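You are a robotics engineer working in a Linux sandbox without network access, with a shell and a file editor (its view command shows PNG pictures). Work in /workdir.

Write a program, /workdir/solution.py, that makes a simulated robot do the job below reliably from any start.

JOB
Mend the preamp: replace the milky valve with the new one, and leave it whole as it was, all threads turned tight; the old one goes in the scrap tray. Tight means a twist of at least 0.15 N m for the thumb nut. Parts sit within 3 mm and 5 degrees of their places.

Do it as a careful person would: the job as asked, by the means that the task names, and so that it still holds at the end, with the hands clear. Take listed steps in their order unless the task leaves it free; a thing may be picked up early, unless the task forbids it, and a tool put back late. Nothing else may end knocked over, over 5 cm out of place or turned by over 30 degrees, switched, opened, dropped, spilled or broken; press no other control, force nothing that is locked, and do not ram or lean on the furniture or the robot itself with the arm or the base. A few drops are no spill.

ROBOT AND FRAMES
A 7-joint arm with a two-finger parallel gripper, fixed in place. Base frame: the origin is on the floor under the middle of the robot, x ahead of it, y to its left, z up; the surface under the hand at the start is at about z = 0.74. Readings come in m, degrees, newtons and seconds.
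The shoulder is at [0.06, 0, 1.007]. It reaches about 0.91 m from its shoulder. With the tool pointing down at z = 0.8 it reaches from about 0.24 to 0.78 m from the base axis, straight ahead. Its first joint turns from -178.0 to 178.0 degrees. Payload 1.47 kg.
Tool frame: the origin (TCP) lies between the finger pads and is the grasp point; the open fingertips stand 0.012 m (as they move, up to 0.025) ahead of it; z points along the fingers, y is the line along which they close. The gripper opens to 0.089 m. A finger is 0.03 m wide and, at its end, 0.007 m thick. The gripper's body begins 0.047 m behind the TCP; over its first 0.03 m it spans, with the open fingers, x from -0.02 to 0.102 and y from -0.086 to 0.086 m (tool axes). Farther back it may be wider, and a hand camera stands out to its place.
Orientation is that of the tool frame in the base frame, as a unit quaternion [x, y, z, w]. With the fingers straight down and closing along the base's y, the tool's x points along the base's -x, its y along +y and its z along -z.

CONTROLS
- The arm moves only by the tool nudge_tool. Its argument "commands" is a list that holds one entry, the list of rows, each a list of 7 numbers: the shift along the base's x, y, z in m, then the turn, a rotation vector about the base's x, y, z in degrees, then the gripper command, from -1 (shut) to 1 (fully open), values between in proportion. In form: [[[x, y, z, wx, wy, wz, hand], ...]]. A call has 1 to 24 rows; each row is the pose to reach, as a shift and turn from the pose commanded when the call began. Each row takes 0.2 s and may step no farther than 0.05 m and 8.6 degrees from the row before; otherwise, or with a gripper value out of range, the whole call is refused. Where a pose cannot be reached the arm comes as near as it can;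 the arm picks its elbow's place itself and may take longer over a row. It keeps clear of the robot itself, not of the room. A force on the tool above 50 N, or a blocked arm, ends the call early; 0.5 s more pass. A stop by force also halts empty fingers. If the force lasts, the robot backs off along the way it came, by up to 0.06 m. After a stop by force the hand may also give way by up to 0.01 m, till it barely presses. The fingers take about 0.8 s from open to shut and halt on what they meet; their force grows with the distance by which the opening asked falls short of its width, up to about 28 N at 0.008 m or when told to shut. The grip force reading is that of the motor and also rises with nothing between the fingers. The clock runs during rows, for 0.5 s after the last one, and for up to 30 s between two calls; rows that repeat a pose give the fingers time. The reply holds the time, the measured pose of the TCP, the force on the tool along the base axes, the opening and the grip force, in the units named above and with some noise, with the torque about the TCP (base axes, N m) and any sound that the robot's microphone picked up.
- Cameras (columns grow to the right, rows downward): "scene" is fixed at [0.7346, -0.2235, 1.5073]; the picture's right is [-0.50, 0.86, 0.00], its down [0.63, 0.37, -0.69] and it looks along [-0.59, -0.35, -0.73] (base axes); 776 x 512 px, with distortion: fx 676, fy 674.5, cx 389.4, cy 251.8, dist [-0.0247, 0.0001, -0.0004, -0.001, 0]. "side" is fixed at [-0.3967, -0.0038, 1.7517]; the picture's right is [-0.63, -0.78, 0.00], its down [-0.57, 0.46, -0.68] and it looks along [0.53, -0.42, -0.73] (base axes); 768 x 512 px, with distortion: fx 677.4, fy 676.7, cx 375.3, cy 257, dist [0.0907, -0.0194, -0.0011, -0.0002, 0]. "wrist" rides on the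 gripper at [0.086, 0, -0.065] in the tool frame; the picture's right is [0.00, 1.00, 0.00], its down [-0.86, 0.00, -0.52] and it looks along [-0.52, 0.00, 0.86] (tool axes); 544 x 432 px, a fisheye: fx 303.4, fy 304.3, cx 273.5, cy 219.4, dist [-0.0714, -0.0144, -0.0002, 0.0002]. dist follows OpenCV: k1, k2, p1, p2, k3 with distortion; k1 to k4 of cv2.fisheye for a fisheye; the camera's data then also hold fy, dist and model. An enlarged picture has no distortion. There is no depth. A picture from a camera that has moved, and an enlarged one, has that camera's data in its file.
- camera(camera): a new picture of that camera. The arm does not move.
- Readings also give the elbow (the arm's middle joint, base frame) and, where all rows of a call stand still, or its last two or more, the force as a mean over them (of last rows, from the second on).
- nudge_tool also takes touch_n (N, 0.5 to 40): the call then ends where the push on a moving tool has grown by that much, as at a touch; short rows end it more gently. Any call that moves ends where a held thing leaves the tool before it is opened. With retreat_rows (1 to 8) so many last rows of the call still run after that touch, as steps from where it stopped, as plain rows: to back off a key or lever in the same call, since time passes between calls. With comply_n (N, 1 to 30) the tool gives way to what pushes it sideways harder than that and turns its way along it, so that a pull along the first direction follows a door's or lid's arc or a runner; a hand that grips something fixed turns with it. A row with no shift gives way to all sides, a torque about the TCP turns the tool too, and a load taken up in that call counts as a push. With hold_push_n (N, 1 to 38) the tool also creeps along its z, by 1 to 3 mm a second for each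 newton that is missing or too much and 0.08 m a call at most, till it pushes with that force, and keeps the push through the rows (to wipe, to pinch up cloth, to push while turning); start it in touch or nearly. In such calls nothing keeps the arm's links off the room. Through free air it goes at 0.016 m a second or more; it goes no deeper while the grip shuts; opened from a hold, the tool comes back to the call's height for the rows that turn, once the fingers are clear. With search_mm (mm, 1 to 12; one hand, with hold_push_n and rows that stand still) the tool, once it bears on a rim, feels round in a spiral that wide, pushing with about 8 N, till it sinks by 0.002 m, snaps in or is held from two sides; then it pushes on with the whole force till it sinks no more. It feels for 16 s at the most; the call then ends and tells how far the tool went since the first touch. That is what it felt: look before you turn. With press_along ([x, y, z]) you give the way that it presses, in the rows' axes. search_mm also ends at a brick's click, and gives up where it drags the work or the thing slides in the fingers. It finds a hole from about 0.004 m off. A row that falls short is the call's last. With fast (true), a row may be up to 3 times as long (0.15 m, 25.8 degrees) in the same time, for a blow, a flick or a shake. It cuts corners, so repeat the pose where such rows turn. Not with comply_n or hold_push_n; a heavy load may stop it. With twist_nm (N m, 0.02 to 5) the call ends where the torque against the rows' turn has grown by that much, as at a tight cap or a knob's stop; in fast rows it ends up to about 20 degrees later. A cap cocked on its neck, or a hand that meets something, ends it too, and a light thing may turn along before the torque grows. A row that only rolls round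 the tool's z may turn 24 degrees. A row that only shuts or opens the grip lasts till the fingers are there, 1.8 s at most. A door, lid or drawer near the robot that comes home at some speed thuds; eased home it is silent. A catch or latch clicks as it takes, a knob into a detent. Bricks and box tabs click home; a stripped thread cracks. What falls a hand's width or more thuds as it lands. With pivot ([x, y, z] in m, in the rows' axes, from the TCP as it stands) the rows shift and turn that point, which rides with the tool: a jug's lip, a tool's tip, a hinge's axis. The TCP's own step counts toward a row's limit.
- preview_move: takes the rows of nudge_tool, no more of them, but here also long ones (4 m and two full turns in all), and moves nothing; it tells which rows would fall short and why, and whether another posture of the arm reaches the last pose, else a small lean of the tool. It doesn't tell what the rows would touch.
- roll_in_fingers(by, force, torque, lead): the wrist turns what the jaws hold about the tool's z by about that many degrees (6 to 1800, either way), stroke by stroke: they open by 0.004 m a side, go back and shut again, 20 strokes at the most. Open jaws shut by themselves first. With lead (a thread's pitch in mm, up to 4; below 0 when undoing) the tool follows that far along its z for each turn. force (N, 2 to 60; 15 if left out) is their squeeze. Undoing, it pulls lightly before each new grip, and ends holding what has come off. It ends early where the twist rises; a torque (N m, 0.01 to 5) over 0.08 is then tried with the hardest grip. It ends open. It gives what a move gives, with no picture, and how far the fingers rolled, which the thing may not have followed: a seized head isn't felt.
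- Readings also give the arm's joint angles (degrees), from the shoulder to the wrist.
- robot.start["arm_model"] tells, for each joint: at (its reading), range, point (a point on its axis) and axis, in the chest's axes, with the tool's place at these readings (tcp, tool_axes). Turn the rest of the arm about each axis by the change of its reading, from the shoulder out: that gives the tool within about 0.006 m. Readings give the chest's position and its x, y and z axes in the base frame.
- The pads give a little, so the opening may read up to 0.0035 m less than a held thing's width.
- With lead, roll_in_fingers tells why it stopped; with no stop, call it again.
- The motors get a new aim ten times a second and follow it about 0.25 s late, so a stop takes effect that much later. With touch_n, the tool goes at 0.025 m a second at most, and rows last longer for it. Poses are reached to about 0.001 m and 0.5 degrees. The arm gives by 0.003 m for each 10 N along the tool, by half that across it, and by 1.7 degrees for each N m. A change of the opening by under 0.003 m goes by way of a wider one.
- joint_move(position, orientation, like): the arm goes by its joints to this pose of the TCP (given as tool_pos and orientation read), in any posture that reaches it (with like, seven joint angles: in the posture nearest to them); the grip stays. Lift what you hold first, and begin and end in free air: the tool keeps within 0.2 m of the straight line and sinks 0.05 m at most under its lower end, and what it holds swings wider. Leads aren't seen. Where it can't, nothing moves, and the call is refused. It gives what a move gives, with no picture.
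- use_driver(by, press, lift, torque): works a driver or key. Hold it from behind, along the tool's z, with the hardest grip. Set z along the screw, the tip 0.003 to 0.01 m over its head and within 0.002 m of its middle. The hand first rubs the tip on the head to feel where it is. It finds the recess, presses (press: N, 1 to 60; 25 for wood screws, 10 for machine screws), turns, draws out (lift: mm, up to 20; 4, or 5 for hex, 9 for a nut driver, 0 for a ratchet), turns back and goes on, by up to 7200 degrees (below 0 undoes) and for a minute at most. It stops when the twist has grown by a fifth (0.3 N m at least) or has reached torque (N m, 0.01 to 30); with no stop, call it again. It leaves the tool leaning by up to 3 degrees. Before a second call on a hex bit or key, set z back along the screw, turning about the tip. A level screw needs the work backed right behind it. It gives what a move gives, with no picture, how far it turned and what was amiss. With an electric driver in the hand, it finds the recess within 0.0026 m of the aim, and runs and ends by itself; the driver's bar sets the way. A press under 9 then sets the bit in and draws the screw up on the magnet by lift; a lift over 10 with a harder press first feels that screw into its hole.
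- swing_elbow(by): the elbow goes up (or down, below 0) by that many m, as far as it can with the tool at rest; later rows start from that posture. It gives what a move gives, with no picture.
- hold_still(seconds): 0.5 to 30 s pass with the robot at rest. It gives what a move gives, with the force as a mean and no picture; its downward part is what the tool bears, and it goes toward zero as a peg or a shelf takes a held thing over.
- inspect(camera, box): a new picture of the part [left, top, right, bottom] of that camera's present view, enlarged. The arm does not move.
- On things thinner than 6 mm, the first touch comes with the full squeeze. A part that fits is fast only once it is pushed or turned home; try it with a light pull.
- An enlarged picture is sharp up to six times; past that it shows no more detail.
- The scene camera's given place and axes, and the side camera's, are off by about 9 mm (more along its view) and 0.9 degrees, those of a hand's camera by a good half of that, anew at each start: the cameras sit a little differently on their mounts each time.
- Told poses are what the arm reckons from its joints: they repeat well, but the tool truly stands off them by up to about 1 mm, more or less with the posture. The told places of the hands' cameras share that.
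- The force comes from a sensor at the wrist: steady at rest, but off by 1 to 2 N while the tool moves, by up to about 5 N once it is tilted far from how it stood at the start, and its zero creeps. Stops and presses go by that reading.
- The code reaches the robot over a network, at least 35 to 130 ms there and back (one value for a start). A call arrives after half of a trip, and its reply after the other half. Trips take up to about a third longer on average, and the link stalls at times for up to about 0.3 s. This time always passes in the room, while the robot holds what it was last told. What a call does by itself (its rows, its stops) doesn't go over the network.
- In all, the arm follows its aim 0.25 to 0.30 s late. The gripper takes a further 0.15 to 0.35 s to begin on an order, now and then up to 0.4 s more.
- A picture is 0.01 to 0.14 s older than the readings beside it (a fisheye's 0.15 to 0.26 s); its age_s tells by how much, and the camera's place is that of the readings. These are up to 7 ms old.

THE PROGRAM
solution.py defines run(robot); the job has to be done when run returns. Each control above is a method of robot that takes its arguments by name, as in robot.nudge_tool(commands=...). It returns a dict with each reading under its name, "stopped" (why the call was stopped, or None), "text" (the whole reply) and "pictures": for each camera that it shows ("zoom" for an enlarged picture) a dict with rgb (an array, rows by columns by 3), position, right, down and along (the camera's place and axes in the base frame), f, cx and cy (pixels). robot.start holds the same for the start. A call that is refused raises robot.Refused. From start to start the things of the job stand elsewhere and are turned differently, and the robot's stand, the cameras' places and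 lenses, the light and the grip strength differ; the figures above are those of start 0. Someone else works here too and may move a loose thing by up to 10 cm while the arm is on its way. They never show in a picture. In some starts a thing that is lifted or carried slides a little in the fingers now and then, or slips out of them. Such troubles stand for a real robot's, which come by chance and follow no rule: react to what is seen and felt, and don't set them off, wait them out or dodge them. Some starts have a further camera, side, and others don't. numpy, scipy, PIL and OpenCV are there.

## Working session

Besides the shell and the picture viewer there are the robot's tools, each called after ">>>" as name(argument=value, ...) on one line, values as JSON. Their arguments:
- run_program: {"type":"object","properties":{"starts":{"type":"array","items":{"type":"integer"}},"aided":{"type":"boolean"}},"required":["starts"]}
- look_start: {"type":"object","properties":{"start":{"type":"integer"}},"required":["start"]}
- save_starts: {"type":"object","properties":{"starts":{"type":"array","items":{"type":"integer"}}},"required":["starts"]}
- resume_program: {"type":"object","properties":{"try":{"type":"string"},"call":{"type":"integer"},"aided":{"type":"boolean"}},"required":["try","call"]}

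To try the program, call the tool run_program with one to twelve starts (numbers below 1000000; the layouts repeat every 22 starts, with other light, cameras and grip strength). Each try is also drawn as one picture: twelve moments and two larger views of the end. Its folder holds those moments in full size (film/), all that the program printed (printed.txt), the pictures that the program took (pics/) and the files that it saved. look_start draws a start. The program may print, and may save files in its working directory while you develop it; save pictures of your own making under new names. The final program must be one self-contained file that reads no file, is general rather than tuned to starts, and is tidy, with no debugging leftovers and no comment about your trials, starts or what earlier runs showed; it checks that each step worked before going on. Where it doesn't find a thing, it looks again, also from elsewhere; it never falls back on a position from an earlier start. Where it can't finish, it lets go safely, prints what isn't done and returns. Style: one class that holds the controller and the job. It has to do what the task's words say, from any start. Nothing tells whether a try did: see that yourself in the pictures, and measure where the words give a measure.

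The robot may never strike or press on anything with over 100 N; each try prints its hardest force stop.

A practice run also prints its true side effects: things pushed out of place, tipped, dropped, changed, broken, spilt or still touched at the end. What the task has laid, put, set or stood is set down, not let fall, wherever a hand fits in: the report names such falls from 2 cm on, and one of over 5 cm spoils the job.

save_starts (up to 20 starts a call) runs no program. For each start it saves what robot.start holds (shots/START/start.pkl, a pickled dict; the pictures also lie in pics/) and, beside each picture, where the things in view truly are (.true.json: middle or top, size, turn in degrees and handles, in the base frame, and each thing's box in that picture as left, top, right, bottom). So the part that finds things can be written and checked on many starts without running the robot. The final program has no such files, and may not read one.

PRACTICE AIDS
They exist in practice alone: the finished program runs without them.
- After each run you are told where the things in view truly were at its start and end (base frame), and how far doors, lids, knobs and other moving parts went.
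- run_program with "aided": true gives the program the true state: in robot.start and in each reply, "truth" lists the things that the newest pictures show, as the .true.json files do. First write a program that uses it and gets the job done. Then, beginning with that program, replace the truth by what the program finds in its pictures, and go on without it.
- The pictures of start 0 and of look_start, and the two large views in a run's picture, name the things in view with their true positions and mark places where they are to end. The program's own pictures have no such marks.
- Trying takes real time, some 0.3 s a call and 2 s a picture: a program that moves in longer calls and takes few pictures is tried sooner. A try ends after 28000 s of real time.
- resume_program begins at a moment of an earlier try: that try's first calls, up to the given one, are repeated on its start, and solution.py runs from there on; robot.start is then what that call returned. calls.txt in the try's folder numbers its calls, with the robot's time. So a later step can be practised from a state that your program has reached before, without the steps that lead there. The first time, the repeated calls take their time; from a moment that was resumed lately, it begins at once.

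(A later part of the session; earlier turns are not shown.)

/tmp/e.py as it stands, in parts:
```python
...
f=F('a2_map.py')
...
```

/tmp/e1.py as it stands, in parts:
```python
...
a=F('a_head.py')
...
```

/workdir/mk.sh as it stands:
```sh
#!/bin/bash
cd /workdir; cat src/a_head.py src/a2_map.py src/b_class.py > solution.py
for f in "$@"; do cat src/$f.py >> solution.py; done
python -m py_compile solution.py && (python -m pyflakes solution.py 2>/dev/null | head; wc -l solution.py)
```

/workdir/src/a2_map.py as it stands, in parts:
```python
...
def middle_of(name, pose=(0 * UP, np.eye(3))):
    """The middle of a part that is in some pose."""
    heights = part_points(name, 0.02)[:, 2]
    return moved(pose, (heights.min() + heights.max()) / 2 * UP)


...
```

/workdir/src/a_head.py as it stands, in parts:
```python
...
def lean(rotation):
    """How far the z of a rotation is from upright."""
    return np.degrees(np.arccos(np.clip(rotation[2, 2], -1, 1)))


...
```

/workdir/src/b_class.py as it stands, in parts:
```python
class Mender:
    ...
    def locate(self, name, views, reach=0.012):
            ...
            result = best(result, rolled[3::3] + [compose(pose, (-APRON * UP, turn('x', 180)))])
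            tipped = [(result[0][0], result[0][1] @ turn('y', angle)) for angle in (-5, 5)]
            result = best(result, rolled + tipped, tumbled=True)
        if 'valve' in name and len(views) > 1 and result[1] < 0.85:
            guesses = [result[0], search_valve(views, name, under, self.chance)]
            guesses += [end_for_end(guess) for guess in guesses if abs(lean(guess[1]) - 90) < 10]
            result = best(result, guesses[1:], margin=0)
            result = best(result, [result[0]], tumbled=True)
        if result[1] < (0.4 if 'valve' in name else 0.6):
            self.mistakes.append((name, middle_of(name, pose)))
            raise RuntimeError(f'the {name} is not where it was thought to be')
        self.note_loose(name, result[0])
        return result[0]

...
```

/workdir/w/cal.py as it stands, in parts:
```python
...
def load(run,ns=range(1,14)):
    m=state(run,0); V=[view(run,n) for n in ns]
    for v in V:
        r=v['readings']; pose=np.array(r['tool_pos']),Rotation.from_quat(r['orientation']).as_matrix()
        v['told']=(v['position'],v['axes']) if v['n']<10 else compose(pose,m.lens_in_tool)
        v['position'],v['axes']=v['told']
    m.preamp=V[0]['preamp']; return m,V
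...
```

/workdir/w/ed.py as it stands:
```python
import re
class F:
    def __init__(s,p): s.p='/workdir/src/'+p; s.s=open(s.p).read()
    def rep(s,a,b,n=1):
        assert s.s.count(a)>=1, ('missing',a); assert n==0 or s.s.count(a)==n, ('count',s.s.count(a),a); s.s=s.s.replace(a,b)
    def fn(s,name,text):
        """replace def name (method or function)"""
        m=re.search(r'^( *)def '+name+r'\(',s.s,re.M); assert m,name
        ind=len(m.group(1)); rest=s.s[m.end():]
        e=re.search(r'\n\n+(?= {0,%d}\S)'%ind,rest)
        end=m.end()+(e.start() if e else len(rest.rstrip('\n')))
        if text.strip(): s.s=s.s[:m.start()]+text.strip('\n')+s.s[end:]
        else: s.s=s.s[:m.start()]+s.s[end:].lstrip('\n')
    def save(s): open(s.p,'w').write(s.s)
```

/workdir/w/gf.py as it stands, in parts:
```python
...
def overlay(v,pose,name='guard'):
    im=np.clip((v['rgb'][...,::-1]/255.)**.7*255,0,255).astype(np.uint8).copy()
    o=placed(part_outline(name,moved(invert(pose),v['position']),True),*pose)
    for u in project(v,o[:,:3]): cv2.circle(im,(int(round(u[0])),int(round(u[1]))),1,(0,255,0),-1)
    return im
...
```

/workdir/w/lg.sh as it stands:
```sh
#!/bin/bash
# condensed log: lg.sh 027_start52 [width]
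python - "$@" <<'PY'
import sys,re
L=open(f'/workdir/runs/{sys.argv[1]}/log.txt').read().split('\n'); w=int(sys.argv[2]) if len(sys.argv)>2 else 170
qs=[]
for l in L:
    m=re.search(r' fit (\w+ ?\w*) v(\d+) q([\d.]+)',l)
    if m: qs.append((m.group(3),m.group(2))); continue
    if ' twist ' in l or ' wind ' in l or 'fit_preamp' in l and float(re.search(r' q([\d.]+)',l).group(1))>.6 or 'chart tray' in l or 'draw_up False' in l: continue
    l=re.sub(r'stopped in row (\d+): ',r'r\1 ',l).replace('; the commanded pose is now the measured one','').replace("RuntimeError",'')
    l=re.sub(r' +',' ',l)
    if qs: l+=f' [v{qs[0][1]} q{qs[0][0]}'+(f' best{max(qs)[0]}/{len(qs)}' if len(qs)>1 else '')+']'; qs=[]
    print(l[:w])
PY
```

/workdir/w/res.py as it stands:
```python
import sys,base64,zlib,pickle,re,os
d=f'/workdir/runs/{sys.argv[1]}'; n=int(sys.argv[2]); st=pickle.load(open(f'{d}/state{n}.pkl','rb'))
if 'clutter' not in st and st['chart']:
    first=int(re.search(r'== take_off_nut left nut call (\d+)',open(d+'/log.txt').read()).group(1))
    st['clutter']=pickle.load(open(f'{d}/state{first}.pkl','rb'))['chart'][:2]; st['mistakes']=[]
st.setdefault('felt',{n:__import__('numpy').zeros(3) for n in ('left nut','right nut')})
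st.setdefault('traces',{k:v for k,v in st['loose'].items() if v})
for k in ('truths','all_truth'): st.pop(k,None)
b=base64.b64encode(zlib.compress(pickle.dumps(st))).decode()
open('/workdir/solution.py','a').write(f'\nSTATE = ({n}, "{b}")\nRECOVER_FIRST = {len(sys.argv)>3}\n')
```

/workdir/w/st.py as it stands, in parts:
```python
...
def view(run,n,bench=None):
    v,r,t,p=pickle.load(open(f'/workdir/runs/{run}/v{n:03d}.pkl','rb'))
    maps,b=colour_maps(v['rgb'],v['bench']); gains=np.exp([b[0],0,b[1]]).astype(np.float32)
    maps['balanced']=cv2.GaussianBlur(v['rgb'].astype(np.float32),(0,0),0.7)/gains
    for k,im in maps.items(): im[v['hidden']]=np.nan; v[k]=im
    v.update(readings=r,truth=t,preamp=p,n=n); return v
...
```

```bash
cd /workdir && w/lg.sh 046_start1 170 | tail -70
```

```text
 360.4 == recover call 205
 392.1 chart new valve at (124.0,-64.0,756.5) lean 91.5 err (4.0,-2.6,1.5) tilt 92 yaw 7
 392.1 chart left nut at (-140.0,-120.0,748.0) lean 0.0 err (0.1,0.7,-0.0) tilt 0 yaw -75
 392.1 chart right nut at (-60.0,-180.0,748.0) lean 0.0 err (1.1,0.5,-0.0) tilt 0 yaw -76
 392.1 chart guard at (-152.0,-268.0,766.0) lean 90.0 err (-2.1,-3.2,-0.0) tilt 90 yaw -1
 392.1 preamp at (0.0,0.0,859.5) lean 0.0 err (79.9,-300.2,93.5) tilt 90 yaw 29 mount (0.3,-1.4,16.1)
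 392.1 == _right call 227
 392.1 grasp guard h -30 lean 0 room 66 arm [ 0.35 0. 31.28 -14.08]
 405.2 located guard at (-156.0,-268.7,765.6) lean 90.0 err (0.3,0.1,-0.4) tilt 90 yaw -0 [v41 q0.88]
 405.2 grasp guard h -29 lean 0 room 69 arm [ 0.35 0. 31.36 -14.35]
 408.0 located guard at (-155.9,-268.9,765.7) lean 90.0 err (-0.0,0.2,-0.3) tilt 90 yaw -0 [v42 q0.82]
 414.0 place guard (312.1,-198.7,766.0) h -30 room 73 arm [ 0.3 0.18 28.01 -82.89]
 419.5 in hand guard change (0.3,-0.5,-0.1) at (299.6,-220.8,800.7) lean 90.1 err (0.9,0.1,-0.3) tilt 90 yaw 0 [v43 q0.74 best0.74/3]
 422.3 ! 243 {'touch_n': 3} z 0.7864 F [-0.1, -0.5, 0.2] r9 the force on the tool changed by as much as was asked; the commanded pose now lies on the row's line, as far a
 424.6 lower gap -0.0 push 0.2
 424.6 let go at [ 0.1993 -0.3474 0.7864] F [-0.1, -0.5, 0.2] grip 27.0 0.0484
 428.7 grasp guard h -30 lean 45 room 132 arm [ 0.36 48.02 60.67 -150.24]
 433.4 located guard at (300.1,-219.9,766.2) lean 90.0 err (0.2,0.1,0.2) tilt 90 yaw 0 [v44 q0.89]
 433.4 grasp guard h -30 lean 45 room 132 arm [ 0.36 48.14 60.59 -150.23]
 443.8 located guard at (300.6,-220.0,766.2) lean 90.0 err (-0.2,-0.1,0.2) tilt 90 yaw 0 [v45 q0.89]
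 449.5 place guard (321.2,-207.7,820.0) h -60 room 73 arm [ 0.47 24.24 88.48 -26.18]
 456.6 in hand guard change (0.6,-0.7,0.3) at (299.1,-220.2,854.3) lean 90.2 err (0.7,0.0,-0.7) tilt 90 yaw -38 [v46 q0.76 best0.76/3]
 459.5 ! 265 {'touch_n': 3} z 0.8807 F [0.0, -0.9, -0.1] r8 the force on the tool changed by as much as was asked; the commanded pose now lies on the row's line, as far a
 461.7 lower gap -0.0 push -0.1
 461.7 let go at [ 0.2194 -0.3531 0.8807] F [0.0, -0.9, -0.1] grip 27.1 0.0488
 465.7 grasp guard h -150 lean 30 room 87 arm [ 0.45 13.46 78.92 21.34]
 474.1 located guard at (297.7,-220.2,819.0) lean 87.7 err (0.6,0.0,-0.0) tilt 88 yaw 3 [v47 q0.60 best0.90/19]
 474.1 grasp guard h -150 lean 28 room 90 arm [ 0.43 13. 76.09 21.83]
 478.5 located guard at (297.3,-220.2,819.2) lean 87.7 err (1.0,0.4,0.2) tilt 88 yaw 3 [v48 q0.91]
 484.5 place guard (300.0,-200.0,789.0) h -30 room 112 arm [ 0.4 53.3 74.22 -156.37]
 493.5 in hand guard change (0.7,-0.3,-0.3) at (300.5,-200.3,800.3) lean 0.1 err (-0.2,-0.0,0.3) tilt 0 yaw 0 [v49 q1.00 best1.00/3]
 496.1 ! 288 {'touch_n': 3} z 0.7843 F [-0.5, -0.8, 0.1] r8 the force on the tool changed by as much as was asked; the commanded pose now lies on the row's line, as far a
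 498.3 lower gap 0.1 push 0.1
 498.3 let go at [ 0.1558 -0.3769 0.7843] F [-0.5, -0.8, 0.1] grip 26.9 0.052
 502.8 grasp guard h -30 lean 0 room 57 arm [ 0.32 0. 30.59 -82.06]
 508.0 located guard at (299.3,-199.3,764.4) lean 0.0 err (0.3,0.2,0.4) tilt 0 yaw 0 [v50 q1.00]
 508.0 grasp guard h -30 lean 0 room 54 arm [ 0.32 0. 30.57 -81.96]
 510.8 located guard at (299.3,-199.2,764.6) lean 0.0 err (0.4,0.1,0.6) tilt 0 yaw 0 [v51 q1.00]
 516.8 place guard (300.0,-220.0,789.0) h -30 room 75 arm [ 0.3 0.85 29.42 -84.02]
 519.4 in hand guard change (-0.1,-0.2,0.1) at (300.3,-219.8,798.8) lean 0.1 err (0.1,-0.1,-0.2) tilt 0 yaw 0 [v52 q0.89 best0.89/3]
 522.3 ! 307 {'touch_n': 3} z 0.7931 F [-0.1, -0.2, -0.4] r9 the force on the tool changed by as much as was asked; the commanded pose now lies on the row's line, as far 
 524.6 lower gap 0.0 push -0.4
 524.6 let go at [ 0.1993 -0.347 0.7931] F [-0.1, -0.2, -0.4] grip 27.8 0.052
 528.9 == stand_clear call 310
```

```bash
cd /workdir && ./mk.sh z_dev x_right && python w/res.py 045_start3 298 r
```

```text
2037 solution.py
```

>>> resume_program(try="045_start3", call=298, aided=true)

```text
start 3: the program ran to its end; ended at 793 s after 161 calls; force stops 1, the hardest at 50 N; side effects: none; picture: runs/047_start3/film.png
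truly, at the start (base frame, m): valve guard middle [0.566, -0.291, 0.859], turned -135.0 degrees; thumb nut middle [0.614, -0.243, 0.892], turned -135.0 degrees; thumb nut middle [0.518, -0.339, 0.892], turned -135.0 degrees; valve middle [0.585, -0.272, 0.828], turned -135.0 degrees; new valve middle [0.435, -0.285, 0.782], turned 124.0 degrees; milky valve middle [0.548, -0.309, 0.828], turned -135.0 degrees; scrap tray top [0.725, -0.18, 0.744], turned -137.0 degrees
truly, at the end (base frame, m): valve guard middle [0.224, -0.319, 0.819], turned -180.0 degrees; thumb nut middle [0.568, -0.12, 0.748], turned -71.0 degrees; thumb nut middle [0.44, -0.106, 0.748], turned -55.0 degrees; valve middle [0.585, -0.272, 0.828], turned -135.0 degrees; new valve middle [0.435, -0.285, 0.782], turned 124.0 degrees; milky valve middle [0.548, -0.309, 0.828], turned -135.0 degrees; scrap tray top [0.725, -0.18, 0.744], turned -137.0 degrees; preamp gain knob middle [0.491, -0.306, 0.764], turned to -140.0 degrees (shut -140.0, open 140.0)
truly, parts that move: red power switch turns from -14 (shut) to 14 (open) degrees: -14 at the start, -14 to -14 on the way, -14 at the end; preamp gain knob turns from -140 (shut) to 140 (open) degrees: -140 at the start, -140 to -140 on the way, -140 at the end; desktop synth cutoff knob turns from -140 (shut) to 140 (open) degrees: 75 at the start, 75 to 75 on the way, 75 at the end; desktop synth volume knob turns from -140 (shut) to 140 (open) degrees: -60 at the start, -60 to -60 on the way, -60 at the end
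Setback: the guard is not where it was thought to be.
Setback: the guard is not where it was thought to be.
Setback: the guard is not where it was thought to be.
Setback: there is no room to grip the guard.
Not done: clear the loose guard away; find the milky valve; put the milky valve in the scrap tray; fit the new valve; refit the guard; refit and tighten the left nut; refit and tighten the right nut.
clock 793.4 real 355 looks 112
```

```bash
cd /workdir && w/lg.sh 047_start3 170 | sed 's/stops so far[^|]*//' | grep -v '^ *[0-9.]* *!' | tail -60
```

```text
 547.6 chart new valve at (88.0,-92.0,782.5) lean 0.0 err (3.6,-2.2,0.5) tilt 0 yaw -169
 547.6 chart left nut at (-120.0,-120.0,748.0) lean 0.0 err (-2.1,-0.4,-0.0) tilt 0 yaw -64
 547.6 chart right nut at (260.0,-104.0,748.0) lean 0.0 err (-0.6,2.7,-0.0) tilt 0 yaw -36
 547.6 chart guard at (-176.0,-184.0,764.5) lean 180.0 err (0.3,0.5,0.5) tilt 180 yaw -1
 547.6 preamp at (0.0,0.0,859.5) lean 0.0 err (5.9,-254.1,95.5) tilt 180 yaw 79 mount (1.4,2.5,-7.8)
 547.6 == _right call 322
 547.6 grasp guard h -80 lean 0 room 30 arm [ 0.43 0. 36.85 30.96]
 558.2 located guard at (-174.5,-184.7,764.7) lean 180.0 err (-1.3,-0.1,0.7) tilt 180 yaw 0 [v74 q0.76 best0.83/19]
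 558.2 grasp guard h -79 lean 0 room 30 arm [ 0.42 0. 36.75 29.64]
 561.2 located guard at (-174.4,-184.7,764.8) lean 180.0 err (-1.3,-0.1,0.8) tilt 180 yaw 0 [v75 q0.75 best0.83/19]
 567.4 place guard (300.0,-220.0,740.0) h -180 room 59 arm [ 0.3 0. 28.14 66.75]
 573.7 in hand guard change (0.7,-0.2,0.3) at (300.5,-219.5,799.8) lean 179.6 err (-0.9,-0.2,-0.2) tilt 180 yaw -0 [v76 q0.90 best0.90/3]
 578.5 lower gap 0.3 push 0.0
 578.5 let go at [ 0.1994 -0.3457 0.7855] F [-0.7, -0.4, 0.0] grip 27.8 0.0516
 582.7 grasp guard h 180 lean 45 room 57 arm [ 0.31 61.89 52.57 149.78]
 588.0 located guard at (299.1,-219.2,764.9) lean 180.0 [v77 q0.80]
 588.0 grasp guard h 180 lean 45 room 57 arm [ 0.31 61.86 52.59 149.71]
 590.8 located guard at (298.9,-219.2,764.9) lean 180.0 [v78 q0.87]
 596.7 place guard (242.6,-202.7,820.0) h 135 room 135 arm [ 0.27 58.14 56.45 49.79]
 603.0 in hand guard change (1.0,-0.5,-0.1) at (260.8,-220.2,854.1) lean 91.0 err (-0.3,0.3,0.1) tilt 90 yaw 13 [v79 q0.79 best0.79/3]
 608.0 lower gap -0.2 push 0.6
 608.0 let go at [ 0.2051 -0.3184 0.8798] F [-0.7, 0.1, 0.6] grip 28.0 0.0519
 612.0 grasp guard h -45 lean 30 room 79 arm [ 0.39 22.8 70.89 -35.14]
 625.6 SETBACK ('the guard is not where it was thought to be') ['_right', 'pick_upright', 'pick_up', 'locate', 'locate'] call 365 view 80 [v80 q0.38 best0.60/19]
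 625.6 == recover call 365
 661.7 chart new valve at (88.0,-92.0,782.5) lean 0.0 err (3.6,-2.2,0.5) tilt 0 yaw -169
 661.7 chart left nut at (-120.0,-120.0,748.0) lean 0.0 err (-2.1,-0.4,-0.0) tilt 0 yaw -64
 661.7 chart right nut at (260.0,-104.0,748.0) lean 0.0 err (-0.6,2.7,-0.0) tilt 0 yaw -36
 661.7 chart guard at (264.0,-204.0,820.0) lean 90.0 err (10.9,-13.4,1.0) tilt 88 yaw -18
 661.7 preamp at (0.0,0.0,859.5) lean 0.0 err (341.9,28.9,40.5) tilt 88 yaw 45 mount (1.4,2.5,-7.8)
 661.7 == put_aside guard call 387
 661.7 grasp guard h 0 lean 30 room 65 arm [ 0.31 39.7 51.51 -62.18]
 676.0 SETBACK ('the guard is not where it was thought to be') ['put_aside', 'pick_up', 'locate', 'locate'] call 391 view 90 [v90 q0.18 best0.39/19]
 676.0 == recover call 391
 709.2 chart new valve at (88.0,-92.0,782.5) lean 0.0 err (3.6,-2.2,0.5) tilt 0 yaw -169
 709.2 chart left nut at (-120.0,-120.0,748.0) lean 0.0 err (-2.1,-0.4,-0.0) tilt 0 yaw -64
 709.2 chart right nut at (264.0,-104.0,748.0) lean 0.0 err (-3.4,-0.1,-0.0) tilt 0 yaw -36
 709.2 chart guard at (244.0,-216.0,820.0) lean 90.0 err (16.6,9.2,1.0) tilt 88 yaw -118
 709.2 preamp at (0.0,0.0,859.5) lean 0.0 err (341.9,28.9,40.5) tilt 88 yaw 45 mount (1.4,2.5,-7.8)
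 709.2 == put_aside guard call 413
 709.2 grasp guard h -100 lean 30 room 28 arm [ 0.45 1.72 82.16 -2.72]
 719.8 SETBACK ('the guard is not where it was thought to be') ['put_aside', 'pick_up', 'locate', 'locate'] call 416 view 100 [v100 q0.18 best0.27/19]
 719.8 == recover call 416
 753.5 chart new valve at (88.0,-92.0,782.5) lean 0.0 err (3.6,-2.2,0.5) tilt 0 yaw -169
 753.5 chart left nut at (-120.0,-120.0,748.0) lean 0.0 err (-2.1,-0.4,-0.0) tilt 0 yaw -64
 753.5 chart right nut at (264.0,-104.0,748.0) lean 0.0 err (-3.4,-0.1,-0.0) tilt 0 yaw -36
 753.5 chart guard at (244.0,-192.0,820.0) lean 90.0 err (33.5,-7.7,1.0) tilt 88 yaw 92
 753.5 preamp at (0.0,0.0,859.5) lean 0.0 err (341.9,28.9,40.5) tilt 88 yaw 45 mount (1.4,2.5,-7.8)
 753.5 == put_aside guard call 438
 753.5 grasp right nut h -105 lean 0 room 4 arm [ 0.4 0. 31.81 1.35]
 765.6 located right nut at (261.2,-102.4,748.0) lean 0.0 err (-0.3,0.7,-0.0) tilt 0 yaw -36 [v110 q1.00]
 765.6 grasp right nut h -105 lean 0 room 6 arm [ 0.4 0. 31.88 1.72]
 769.9 located right nut at (261.2,-102.6,747.9) lean 0.0 err (-0.5,0.9,-0.1) tilt 0 yaw -36 [v111 q1.00]
 775.8 place right nut (-40.0,-220.0,756.0) h -60 room 61 arm [ 0.32 0.13 26.08 -0.53]
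 780.8 in hand right nut change (-0.4,0.4,-0.1) at (-39.9,-219.6,782.8) lean 0.3 err (-2.1,0.4,-0.2) tilt 0 yaw -36 [v112 q0.95]
 785.6 lower gap 0.1 push 1.3
 785.6 let go at [ 0.4392 -0.1057 0.7673] F [-0.2, -0.2, 1.3] grip 27.6 0.0241
 789.6 SETBACK ('there is no room to grip the guard') ['put_aside', 'pick_up', 'choose_grasp', 'choose_grasp', 'require'] call 457 view 112
 789.6 == stand_clear call 457
```

```bash
cd /workdir && cat w/gf.py; cat w/st.py; ls runs/047_start3 | head -20; python - <<'E'
import pickle
for n in (79,80,90):
    v,r,t,p=pickle.load(open(f'runs/047_start3/v{n:03d}.pkl','rb'))
    print(n,[ (x['centre'],x['tilt'],x['yaw']) for x in t if 'guard' in x['name']], r['tool_pos'])
E
```

```text
import sys; sys.path.insert(0,'/workdir/w')
from st import *
def overlay(v,pose,name='guard'):
    im=np.clip((v['rgb'][...,::-1]/255.)**.7*255,0,255).astype(np.uint8).copy()
    o=placed(part_outline(name,moved(invert(pose),v['position']),True),*pose)
    for u in project(v,o[:,:3]): cv2.circle(im,(int(round(u[0])),int(round(u[1]))),1,(0,255,0),-1)
    return im
if __name__=='__main__':
  ims=[]
  for run,n in (('031_start65',89),('031_start65',100),('031_start67',71),('042_start231',64),('042_start231',75),('042_start231',86)):
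    v=view(run,n); t=tr(v,'valve guard')[0]; res=[]
    for roll in (0,90,180,270):
        g=resting_pose('guard',turn('z',t['yaw']+4)@turn('x',roll),np.array([t['centre'][0]+.004,t['centre'][1]-.003,BENCH]))
        p,q=fit_part([v],'guard',g,(middle_of('guard',g),np.eye(3)),(.006,.006,.004,10,10,10),(.012,.006,.003,.002,.0012))
        res.append((q,p)); print(run,n,roll,f'{q:.2f}',(middle_of('guard',p)-t['centre'])*1e3,f'{lean(p[1]):.1f}',t['tilt'])
    ims.append(overlay(v,max(res,key=lambda r:r[0])[1]))
  cv2.imwrite('/tmp/a.png',np.vstack([np.hstack(ims[:3]),np.hstack(ims[3:])]))
import sys,pickle,numpy as np
exec(open('/workdir/src/a_head.py').read()+open('/workdir/src/a2_map.py').read()+open('/workdir/src/b_class.py').read())
np.set_printoptions(suppress=True,linewidth=200,precision=4)
def state(run,n):
    m=Mender.__new__(Mender); m.__dict__.update(pickle.load(open(f'/workdir/runs/{run}/state{n}.pkl','rb'))); m.fields={}; return m
def draw(m,name,poses,out='/tmp/a.png',box=None,sc=6,pts=None):
    frame,heights,bare=m.chart; h=heights.copy()
    for n,p in m.parts().items():
        if n==name: continue
        q=moved(p,part_points(n,.0025)); np.maximum.at(h,cells(frame,q),q[:,2])
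    im=cv2.applyColorMap(np.clip((h-BENCH)/.2*255,0,255).astype(np.uint8),cv2.COLORMAP_TURBO); im[(h==BENCH)&~bare]=90
    im=cv2.resize(im,None,fx=sc,fy=sc,interpolation=cv2.INTER_NEAREST)
    def P(q): l=(moved(invert(frame),q)[:,:2]-MAP_LOW)/CELL*sc+sc/2; return l.astype(int)
    if m.loose.get(name):
        for u in P(moved(m.loose[name],part_points(name,.004))): cv2.circle(im,tuple(map(int,u)),1,(255,255,255),-1)
    pts=hand_points(width_of(name)+.02) if pts is None else pts
    for g in poses:
        q=moved(g,pts); r=m.room([(np.zeros(3),np.eye(3))]*1,q[:1],name)
        rr=np.array([m.room([g],x[None],name)[0] for x in pts])
        for u,k,z in zip(P(q),rr,q[:,2]):
            if z<.8 or k<.004: cv2.circle(im,tuple(map(int,u)),2,(0,0,255) if k<.004 else (0,255,0),-1)
    if box: a=((np.array(box).reshape(2,2)-MAP_LOW)/CELL*sc).astype(int); im=im[a[0,1]:a[1,1],a[0,0]:a[1,0]]
    cv2.imwrite(out,im[::-1])
from pm import mont
def view(run,n,bench=None):
    v,r,t,p=pickle.load(open(f'/workdir/runs/{run}/v{n:03d}.pkl','rb'))
    maps,b=colour_maps(v['rgb'],v['bench']); gains=np.exp([b[0],0,b[1]]).astype(np.float32)
    maps['balanced']=cv2.GaussianBlur(v['rgb'].astype(np.float32),(0,0),0.7)/gains
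    for k,im in maps.items(): im[v['hidden']]=np.nan; v[k]=im
    v.update(readings=r,truth=t,preamp=p,n=n); return v
def tr(v,name): return [x for x in v['truth'] if x['name']==name and 'centre' in x]
calls.txt
f074_guard.pkl
f075_guard.pkl
f076_guard.pkl
f077_guard.pkl
f078_guard.pkl
f079_guard.pkl
f080_guard.pkl
f090_guard.pkl
f100_guard.pkl
f110_rightnut.pkl
f111_rightnut.pkl
f112_rightnut.pkl
film
film.png
log.txt
map073.png
map089.png
map099.png
map109.png
79 [([0.226, -0.319, 0.854], 90, -27.0)] [0.2053, -0.3188, 0.9145]
80 [([0.224, -0.319, 0.819], 88, -180.0)] [0.2473, -0.3178, 0.9397]
90 [([0.224, -0.319, 0.819], 88, -180.0)] [0.249, -0.3178, 0.9397]
```

```bash
cd /workdir && cat > /tmp/t.py <<'E'
import sys; sys.path.insert(0,'/workdir/w')
from gf import *
ims=[]
for n in (80,90,100):
    v=view('047_start3',n); f=pickle.load(open(f'runs/047_start3/f{n:03d}_guard.pkl','rb'))
    ims.append(overlay(v,f[4]))
    print(f[5], middle_of('guard',f[4]), f[4][1])
v=view('046_start1',47); f=pickle.load(open(f'runs/046_start1/f047_guard.pkl','rb')); ims.append(overlay(v,f[4]))
cv2.imwrite('/tmp/a.png',np.vstack([np.hstack(ims[:2]),np.hstack(ims[2:])]))
E
python /tmp/t.py; grep -n "v80 " runs/047_start3/log.txt | cut -c1-100
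```

```text
0.5987745657354802 [ 0.2246 -0.3188  0.8191] [[-0.0454  0.013   0.9989]
 [-0.0005 -0.9999  0.013 ]
 [ 0.999   0.0001  0.0454]]
0.20867480400142138 [ 0.2291 -0.3347  0.8152] [[-0.168   0.8327  0.5275]
 [-0.0933 -0.5462  0.8324]
 [ 0.9814  0.0906  0.1695]]
0.22950961991345695 [ 0.2407 -0.3065  0.8182] [[-0.1182 -0.8166  0.565 ]
 [ 0.0663 -0.5742 -0.816 ]
 [ 0.9908 -0.059   0.122 ]]
124: 625.6  fit guard v80 q0.38 moved (-1.5,-0.4,-0.2)
125: 625.6  fit guard v80 q0.34 moved (-0.8,-5.3,0.1)
126: 625.6  fit guard v80 q0.23 moved (-1.5,-3.1,-0.1)
127: 625.6  fit guard v80 q0.36 moved (-0.6,4.8,-0.1)
128: 625.6  fit guard v80 q0.28 moved (-1.6,-1.1,-0.4)
129: 625.6  fit guard v80 q0.60 moved (-2.1,-0.3,0.2)
130: 625.6  fit guard v80 q0.58 moved (1.1,-12.5,0.1)
131: 625.6  fit guard v80 q0.26 moved (-12.0,3.1,-1.8)
132: 625.6  fit guard v80 q0.35 moved (-0.1,-5.2,1.7)
133: 625.6  fit guard v80 q0.24 moved (0.9,-2.0,-0.1)
134: 625.6  fit guard v80 q0.46 moved (-1.4,-3.2,-1.6)
135: 625.6  fit guard v80 q0.25 moved (-2.0,-1.8,-2.7)
136: 625.6  fit guard v80 q0.27 moved (-6.5,2.0,-3.4)
137: 625.6  fit guard v80 q0.25 moved (2.8,1.7,0.4)
138: 625.6  fit guard v80 q0.37 moved (-0.6,4.9,-0.4)
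139: 625.6  fit guard v80 q0.26 moved (-9.8,-4.7,0.3)
140: 625.6  fit guard v80 q0.53 moved (1.0,11.8,-0.0)
141: 625.6  fit guard v80 q0.60 moved (-0.6,0.2,0.4)
142: 625.6  fit guard v80 q0.60 moved (-0.6,0.2,0.4)
```

View /tmp/a.png

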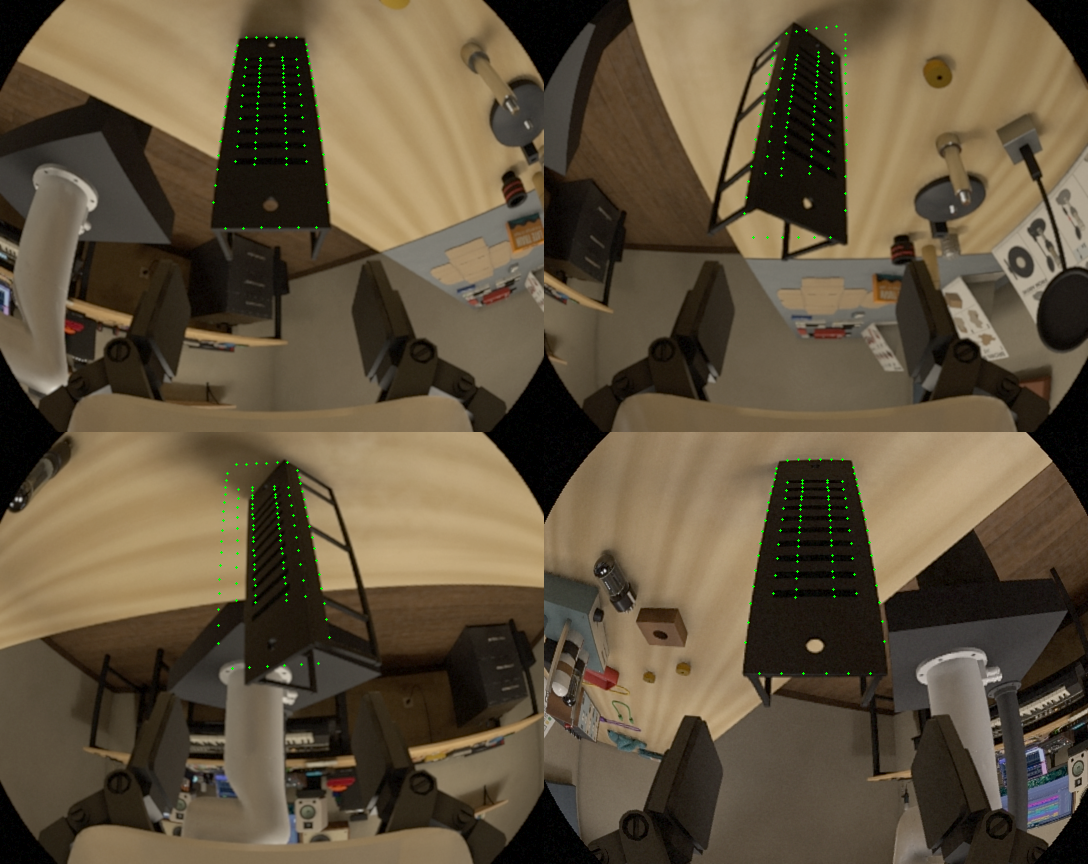

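```bash
cd /workdir && python - <<'E'
import sys; sys.path.insert(0,'/workdir/w')
from ed import F
f=F('b_class.py')
f.rep("""        if result[1] < (0.4 if 'valve' in name else 0.6):
""","""        faint = 'valve' in name or (name == 'guard' and lean(result[0][1]) > 45)
        if result[1] < (0.4 if faint else 0.6):
""")
f.save()
E
./mk.sh z_dev x_right && python w/res.py 045_start3 298 r
```

```text
2038 solution.py
```

>>> resume_program(try="045_start3", call=298, aided=true)

```text
start 3: the program ran to its end; ended at 682 s after 107 calls; force stops 0; side effects: none; picture: runs/048_start3/film.png
truly, at the start (base frame, m): valve guard middle [0.566, -0.291, 0.859], turned -135.0 degrees; thumb nut middle [0.614, -0.243, 0.892], turned -135.0 degrees; thumb nut middle [0.518, -0.339, 0.892], turned -135.0 degrees; valve middle [0.585, -0.272, 0.828], turned -135.0 degrees; new valve middle [0.435, -0.285, 0.782], turned 124.0 degrees; milky valve middle [0.548, -0.309, 0.828], turned -135.0 degrees; scrap tray top [0.725, -0.18, 0.744], turned -137.0 degrees
truly, at the end (base frame, m): valve guard middle [0.198, -0.347, 0.764], turned -150.0 degrees; thumb nut middle [0.568, -0.12, 0.748], turned -71.0 degrees; thumb nut middle [0.309, -0.403, 0.748], turned -99.0 degrees; valve middle [0.585, -0.272, 0.828], turned -135.0 degrees; new valve middle [0.435, -0.285, 0.782], turned 124.0 degrees; milky valve middle [0.548, -0.309, 0.828], turned -135.0 degrees; scrap tray top [0.725, -0.18, 0.744], turned -137.0 degrees; pop shield middle [0.357, -0.541, 0.869], turned -85.0 degrees; stand stem middle [0.272, -0.499, 0.78], turned -135.0 degrees
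truly, parts that move: preamp gain knob turns from -140 (shut) to 140 (open) degrees: -140 at the start, -140 to -140 on the way, -140 at the end; red power switch turns from -14 (shut) to 14 (open) degrees: -14 at the start, -14 to -14 on the way, -14 at the end; desktop synth cutoff knob turns from -140 (shut) to 140 (open) degrees: 75 at the start, 75 to 75 on the way, 75 at the end; desktop synth volume knob turns from -140 (shut) to 140 (open) degrees: -60 at the start, -60 to -60 on the way, -60 at the end
The preamp is mended.
clock 682.5 real 294 looks 85
```

```bash
cd /workdir && w/lg.sh 048_start3 170 | sed 's/stops so far[^|]*//' | grep -v '^ *[0-9.]* *!' | tail -32
```

```text
 557.8 grasp guard h -79 lean 0 room 31 arm [ 0.43 0. 36.81 29.67]
 560.9 located guard at (-174.5,-184.6,764.9) lean 180.0 err (-1.1,-0.2,0.9) tilt 180 yaw 0 [v75 q0.76 best0.83/19]
 567.2 place guard (300.0,-220.0,740.0) h -180 room 60 arm [ 0.3 0.06 27.79 66.89]
 573.3 in hand guard change (0.3,-0.2,5.8) at (301.0,-220.3,793.9) lean 179.3 err (-0.8,-0.0,0.9) tilt 180 yaw 0 [v76 q0.94 best0.94/3]
 580.5 lower gap 1.2 push 0.7
 580.5 let go at [ 0.1997 -0.3453 0.7927] F [-0.8, 0.1, 0.7] grip 27.9 0.0516
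 584.7 grasp guard h 180 lean 45 room 57 arm [ 0.31 62.05 52.49 149.78]
 589.4 located guard at (299.2,-220.1,764.7) lean 180.0 err (-0.3,0.2,0.7) tilt 180 yaw -0 [v77 q0.80]
 589.4 grasp guard h 180 lean 45 room 57 arm [ 0.31 61.82 52.6 149.8 ]
 592.2 located guard at (298.7,-220.0,765.0) lean 180.0 err (0.0,0.5,1.0) tilt 180 yaw -0 [v78 q0.83]
 598.3 place guard (242.7,-202.7,820.0) h 135 room 134 arm [ 0.27 58.59 55.75 49.59]
 604.5 in hand guard change (1.6,-0.2,1.2) at (260.5,-219.6,853.6) lean 90.6 err (-0.6,0.2,-1.4) tilt 90 yaw -38 [v79 q0.80 best0.80/3]
 609.5 lower gap -1.7 push 0.2
 609.5 let go at [ 0.2061 -0.3174 0.8797] F [-0.4, 0.2, 0.2] grip 27.7 0.0516
 613.5 grasp guard h -45 lean 30 room 79 arm [ 0.39 22.66 71.01 -34.92]
 627.1 located guard at (261.8,-221.4,818.8) lean 87.5 err (0.2,0.5,-0.2) tilt 88 yaw 0 [v80 q0.56 best0.88/19]
 627.1 grasp guard h -45 lean 27 room 86 arm [ 0.38 21.9 68.29 -36.85]
 631.3 located guard at (262.0,-221.5,819.1) lean 87.5 err (-0.1,0.4,0.1) tilt 88 yaw 0 [v81 q0.76 best0.76/19]
 637.5 place guard (300.0,-220.0,789.0) h -15 room 104 arm [ 0.45 41.75 82.04 -157.23]
 644.7 in hand guard change (-0.5,-0.3,-1.1) at (301.7,-221.1,799.4) lean 0.5 err (-0.8,0.0,0.4) tilt 0 yaw 0 [v82 q1.00 best1.00/3]
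 649.7 lower gap 0.4 push 1.0
 649.7 let go at [ 0.1476 -0.3754 0.7855] F [-0.8, -0.4, 1.0] grip 28.1 0.0519
 653.9 grasp guard h -15 lean 0 room 63 arm [ 0.3 0. 29.74 -98.06]
 659.2 located guard at (298.7,-219.4,764.6) lean 0.0 err (-0.5,1.0,0.6) tilt 0 yaw 0 [v83 q1.00]
 659.2 grasp guard h -16 lean 0 room 63 arm [ 0.3 0. 29.75 -97.48]
 661.9 located guard at (298.7,-219.6,765.1) lean 0.0 err (-0.7,1.1,1.1) tilt 0 yaw 0 [v84 q1.00]
 667.8 place guard (300.0,-220.0,789.0) h -15 room 63 arm [ 0.3 0.48 29.8 -98.73]
 670.5 in hand guard change (0.7,0.2,-0.1) at (299.1,-219.4,799.8) lean 0.2 err (0.2,0.7,0.8) tilt 0 yaw 0 [v85 q0.79 best0.79/3]
 675.0 lower gap 0.9 push 1.6
 675.0 let go at [ 0.1974 -0.3465 0.7935] F [-0.9, -0.2, 1.6] grip 27.9 0.0519
 679.0 == stand_clear call 403
```

```bash
cd /workdir && ./mk.sh && awk 'length>120{print FILENAME": "FNR": "length}' solution.py; python - <<'E'
import ast,re
s=open('/workdir/solution.py').read(); t=ast.parse(s)
names=[n.name for n in ast.walk(t) if isinstance(n,(ast.FunctionDef,ast.ClassDef))]
for n in t.body:
    if isinstance(n,ast.Assign):
        for x in ast.walk(n.targets[0]):
            if isinstance(x,ast.Name): names.append(x.id)
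print([n for n in names if len(re.findall(r'\b'+n+r'\b',s))<2])
# undefined globals
import builtins,symtable
g=set(names)|{'np','cv2','ndimage','optimize','Rotation','functools','itertools'}|set(dir(builtins))
def walk(tb):
    for sy in tb.get_symbols():
        if sy.is_global() and sy.get_name() not in g and not sy.get_name().startswith('__'): print('undefined',tb.get_name(),sy.get_name())
        if tb.get_type()=='function' and sy.is_local() and not sy.is_referenced() and not sy.is_parameter() and sy.get_name()!='_' and not any(sy.get_name() in [x.get_name() for x in c.get_symbols()] for c in tb.get_children()): print('unused',tb.get_name(),sy.get_name())
    for c in tb.get_children(): walk(c)
walk(symtable.symtable(s,'s','exec'))
print(re.findall(r'open\(|pickle|truth|print\(.*',s))
E
rm -rf src_bak_049; cp -r src src_bak_049; cp solution.py cand_049.py
```

```text
1915 solution.py
['__init__']
unused fence_outline z
unused fence_outline up
unused misses position
unused misses rotation
unused misses mount
unused scan points
unused scan pixels
undefined top filled
unused candidates match
unused match_preamp brass
unused fit_nuts heads
unused misses pose
unused misses mount
unused valve_likeness section
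unused round_valve z
unused nut_grasps head
unused nudge hand
unused follow position
unused follow rotation
unused travel floor
unused free_place lift
unused free_place shape
unused free_place again
unused swing position
unused swing pivot
unused swing least
unused choose_way_into standing
unused choose_way_into yaw
unused choose_way_into side
unused make_room points
unused lay_in_tray change
["print(f'Setback: {setback}.')", 'print(f\'Not done: {"; ".join(left)}.\' if left else \'The preamp is mended.\')']
```

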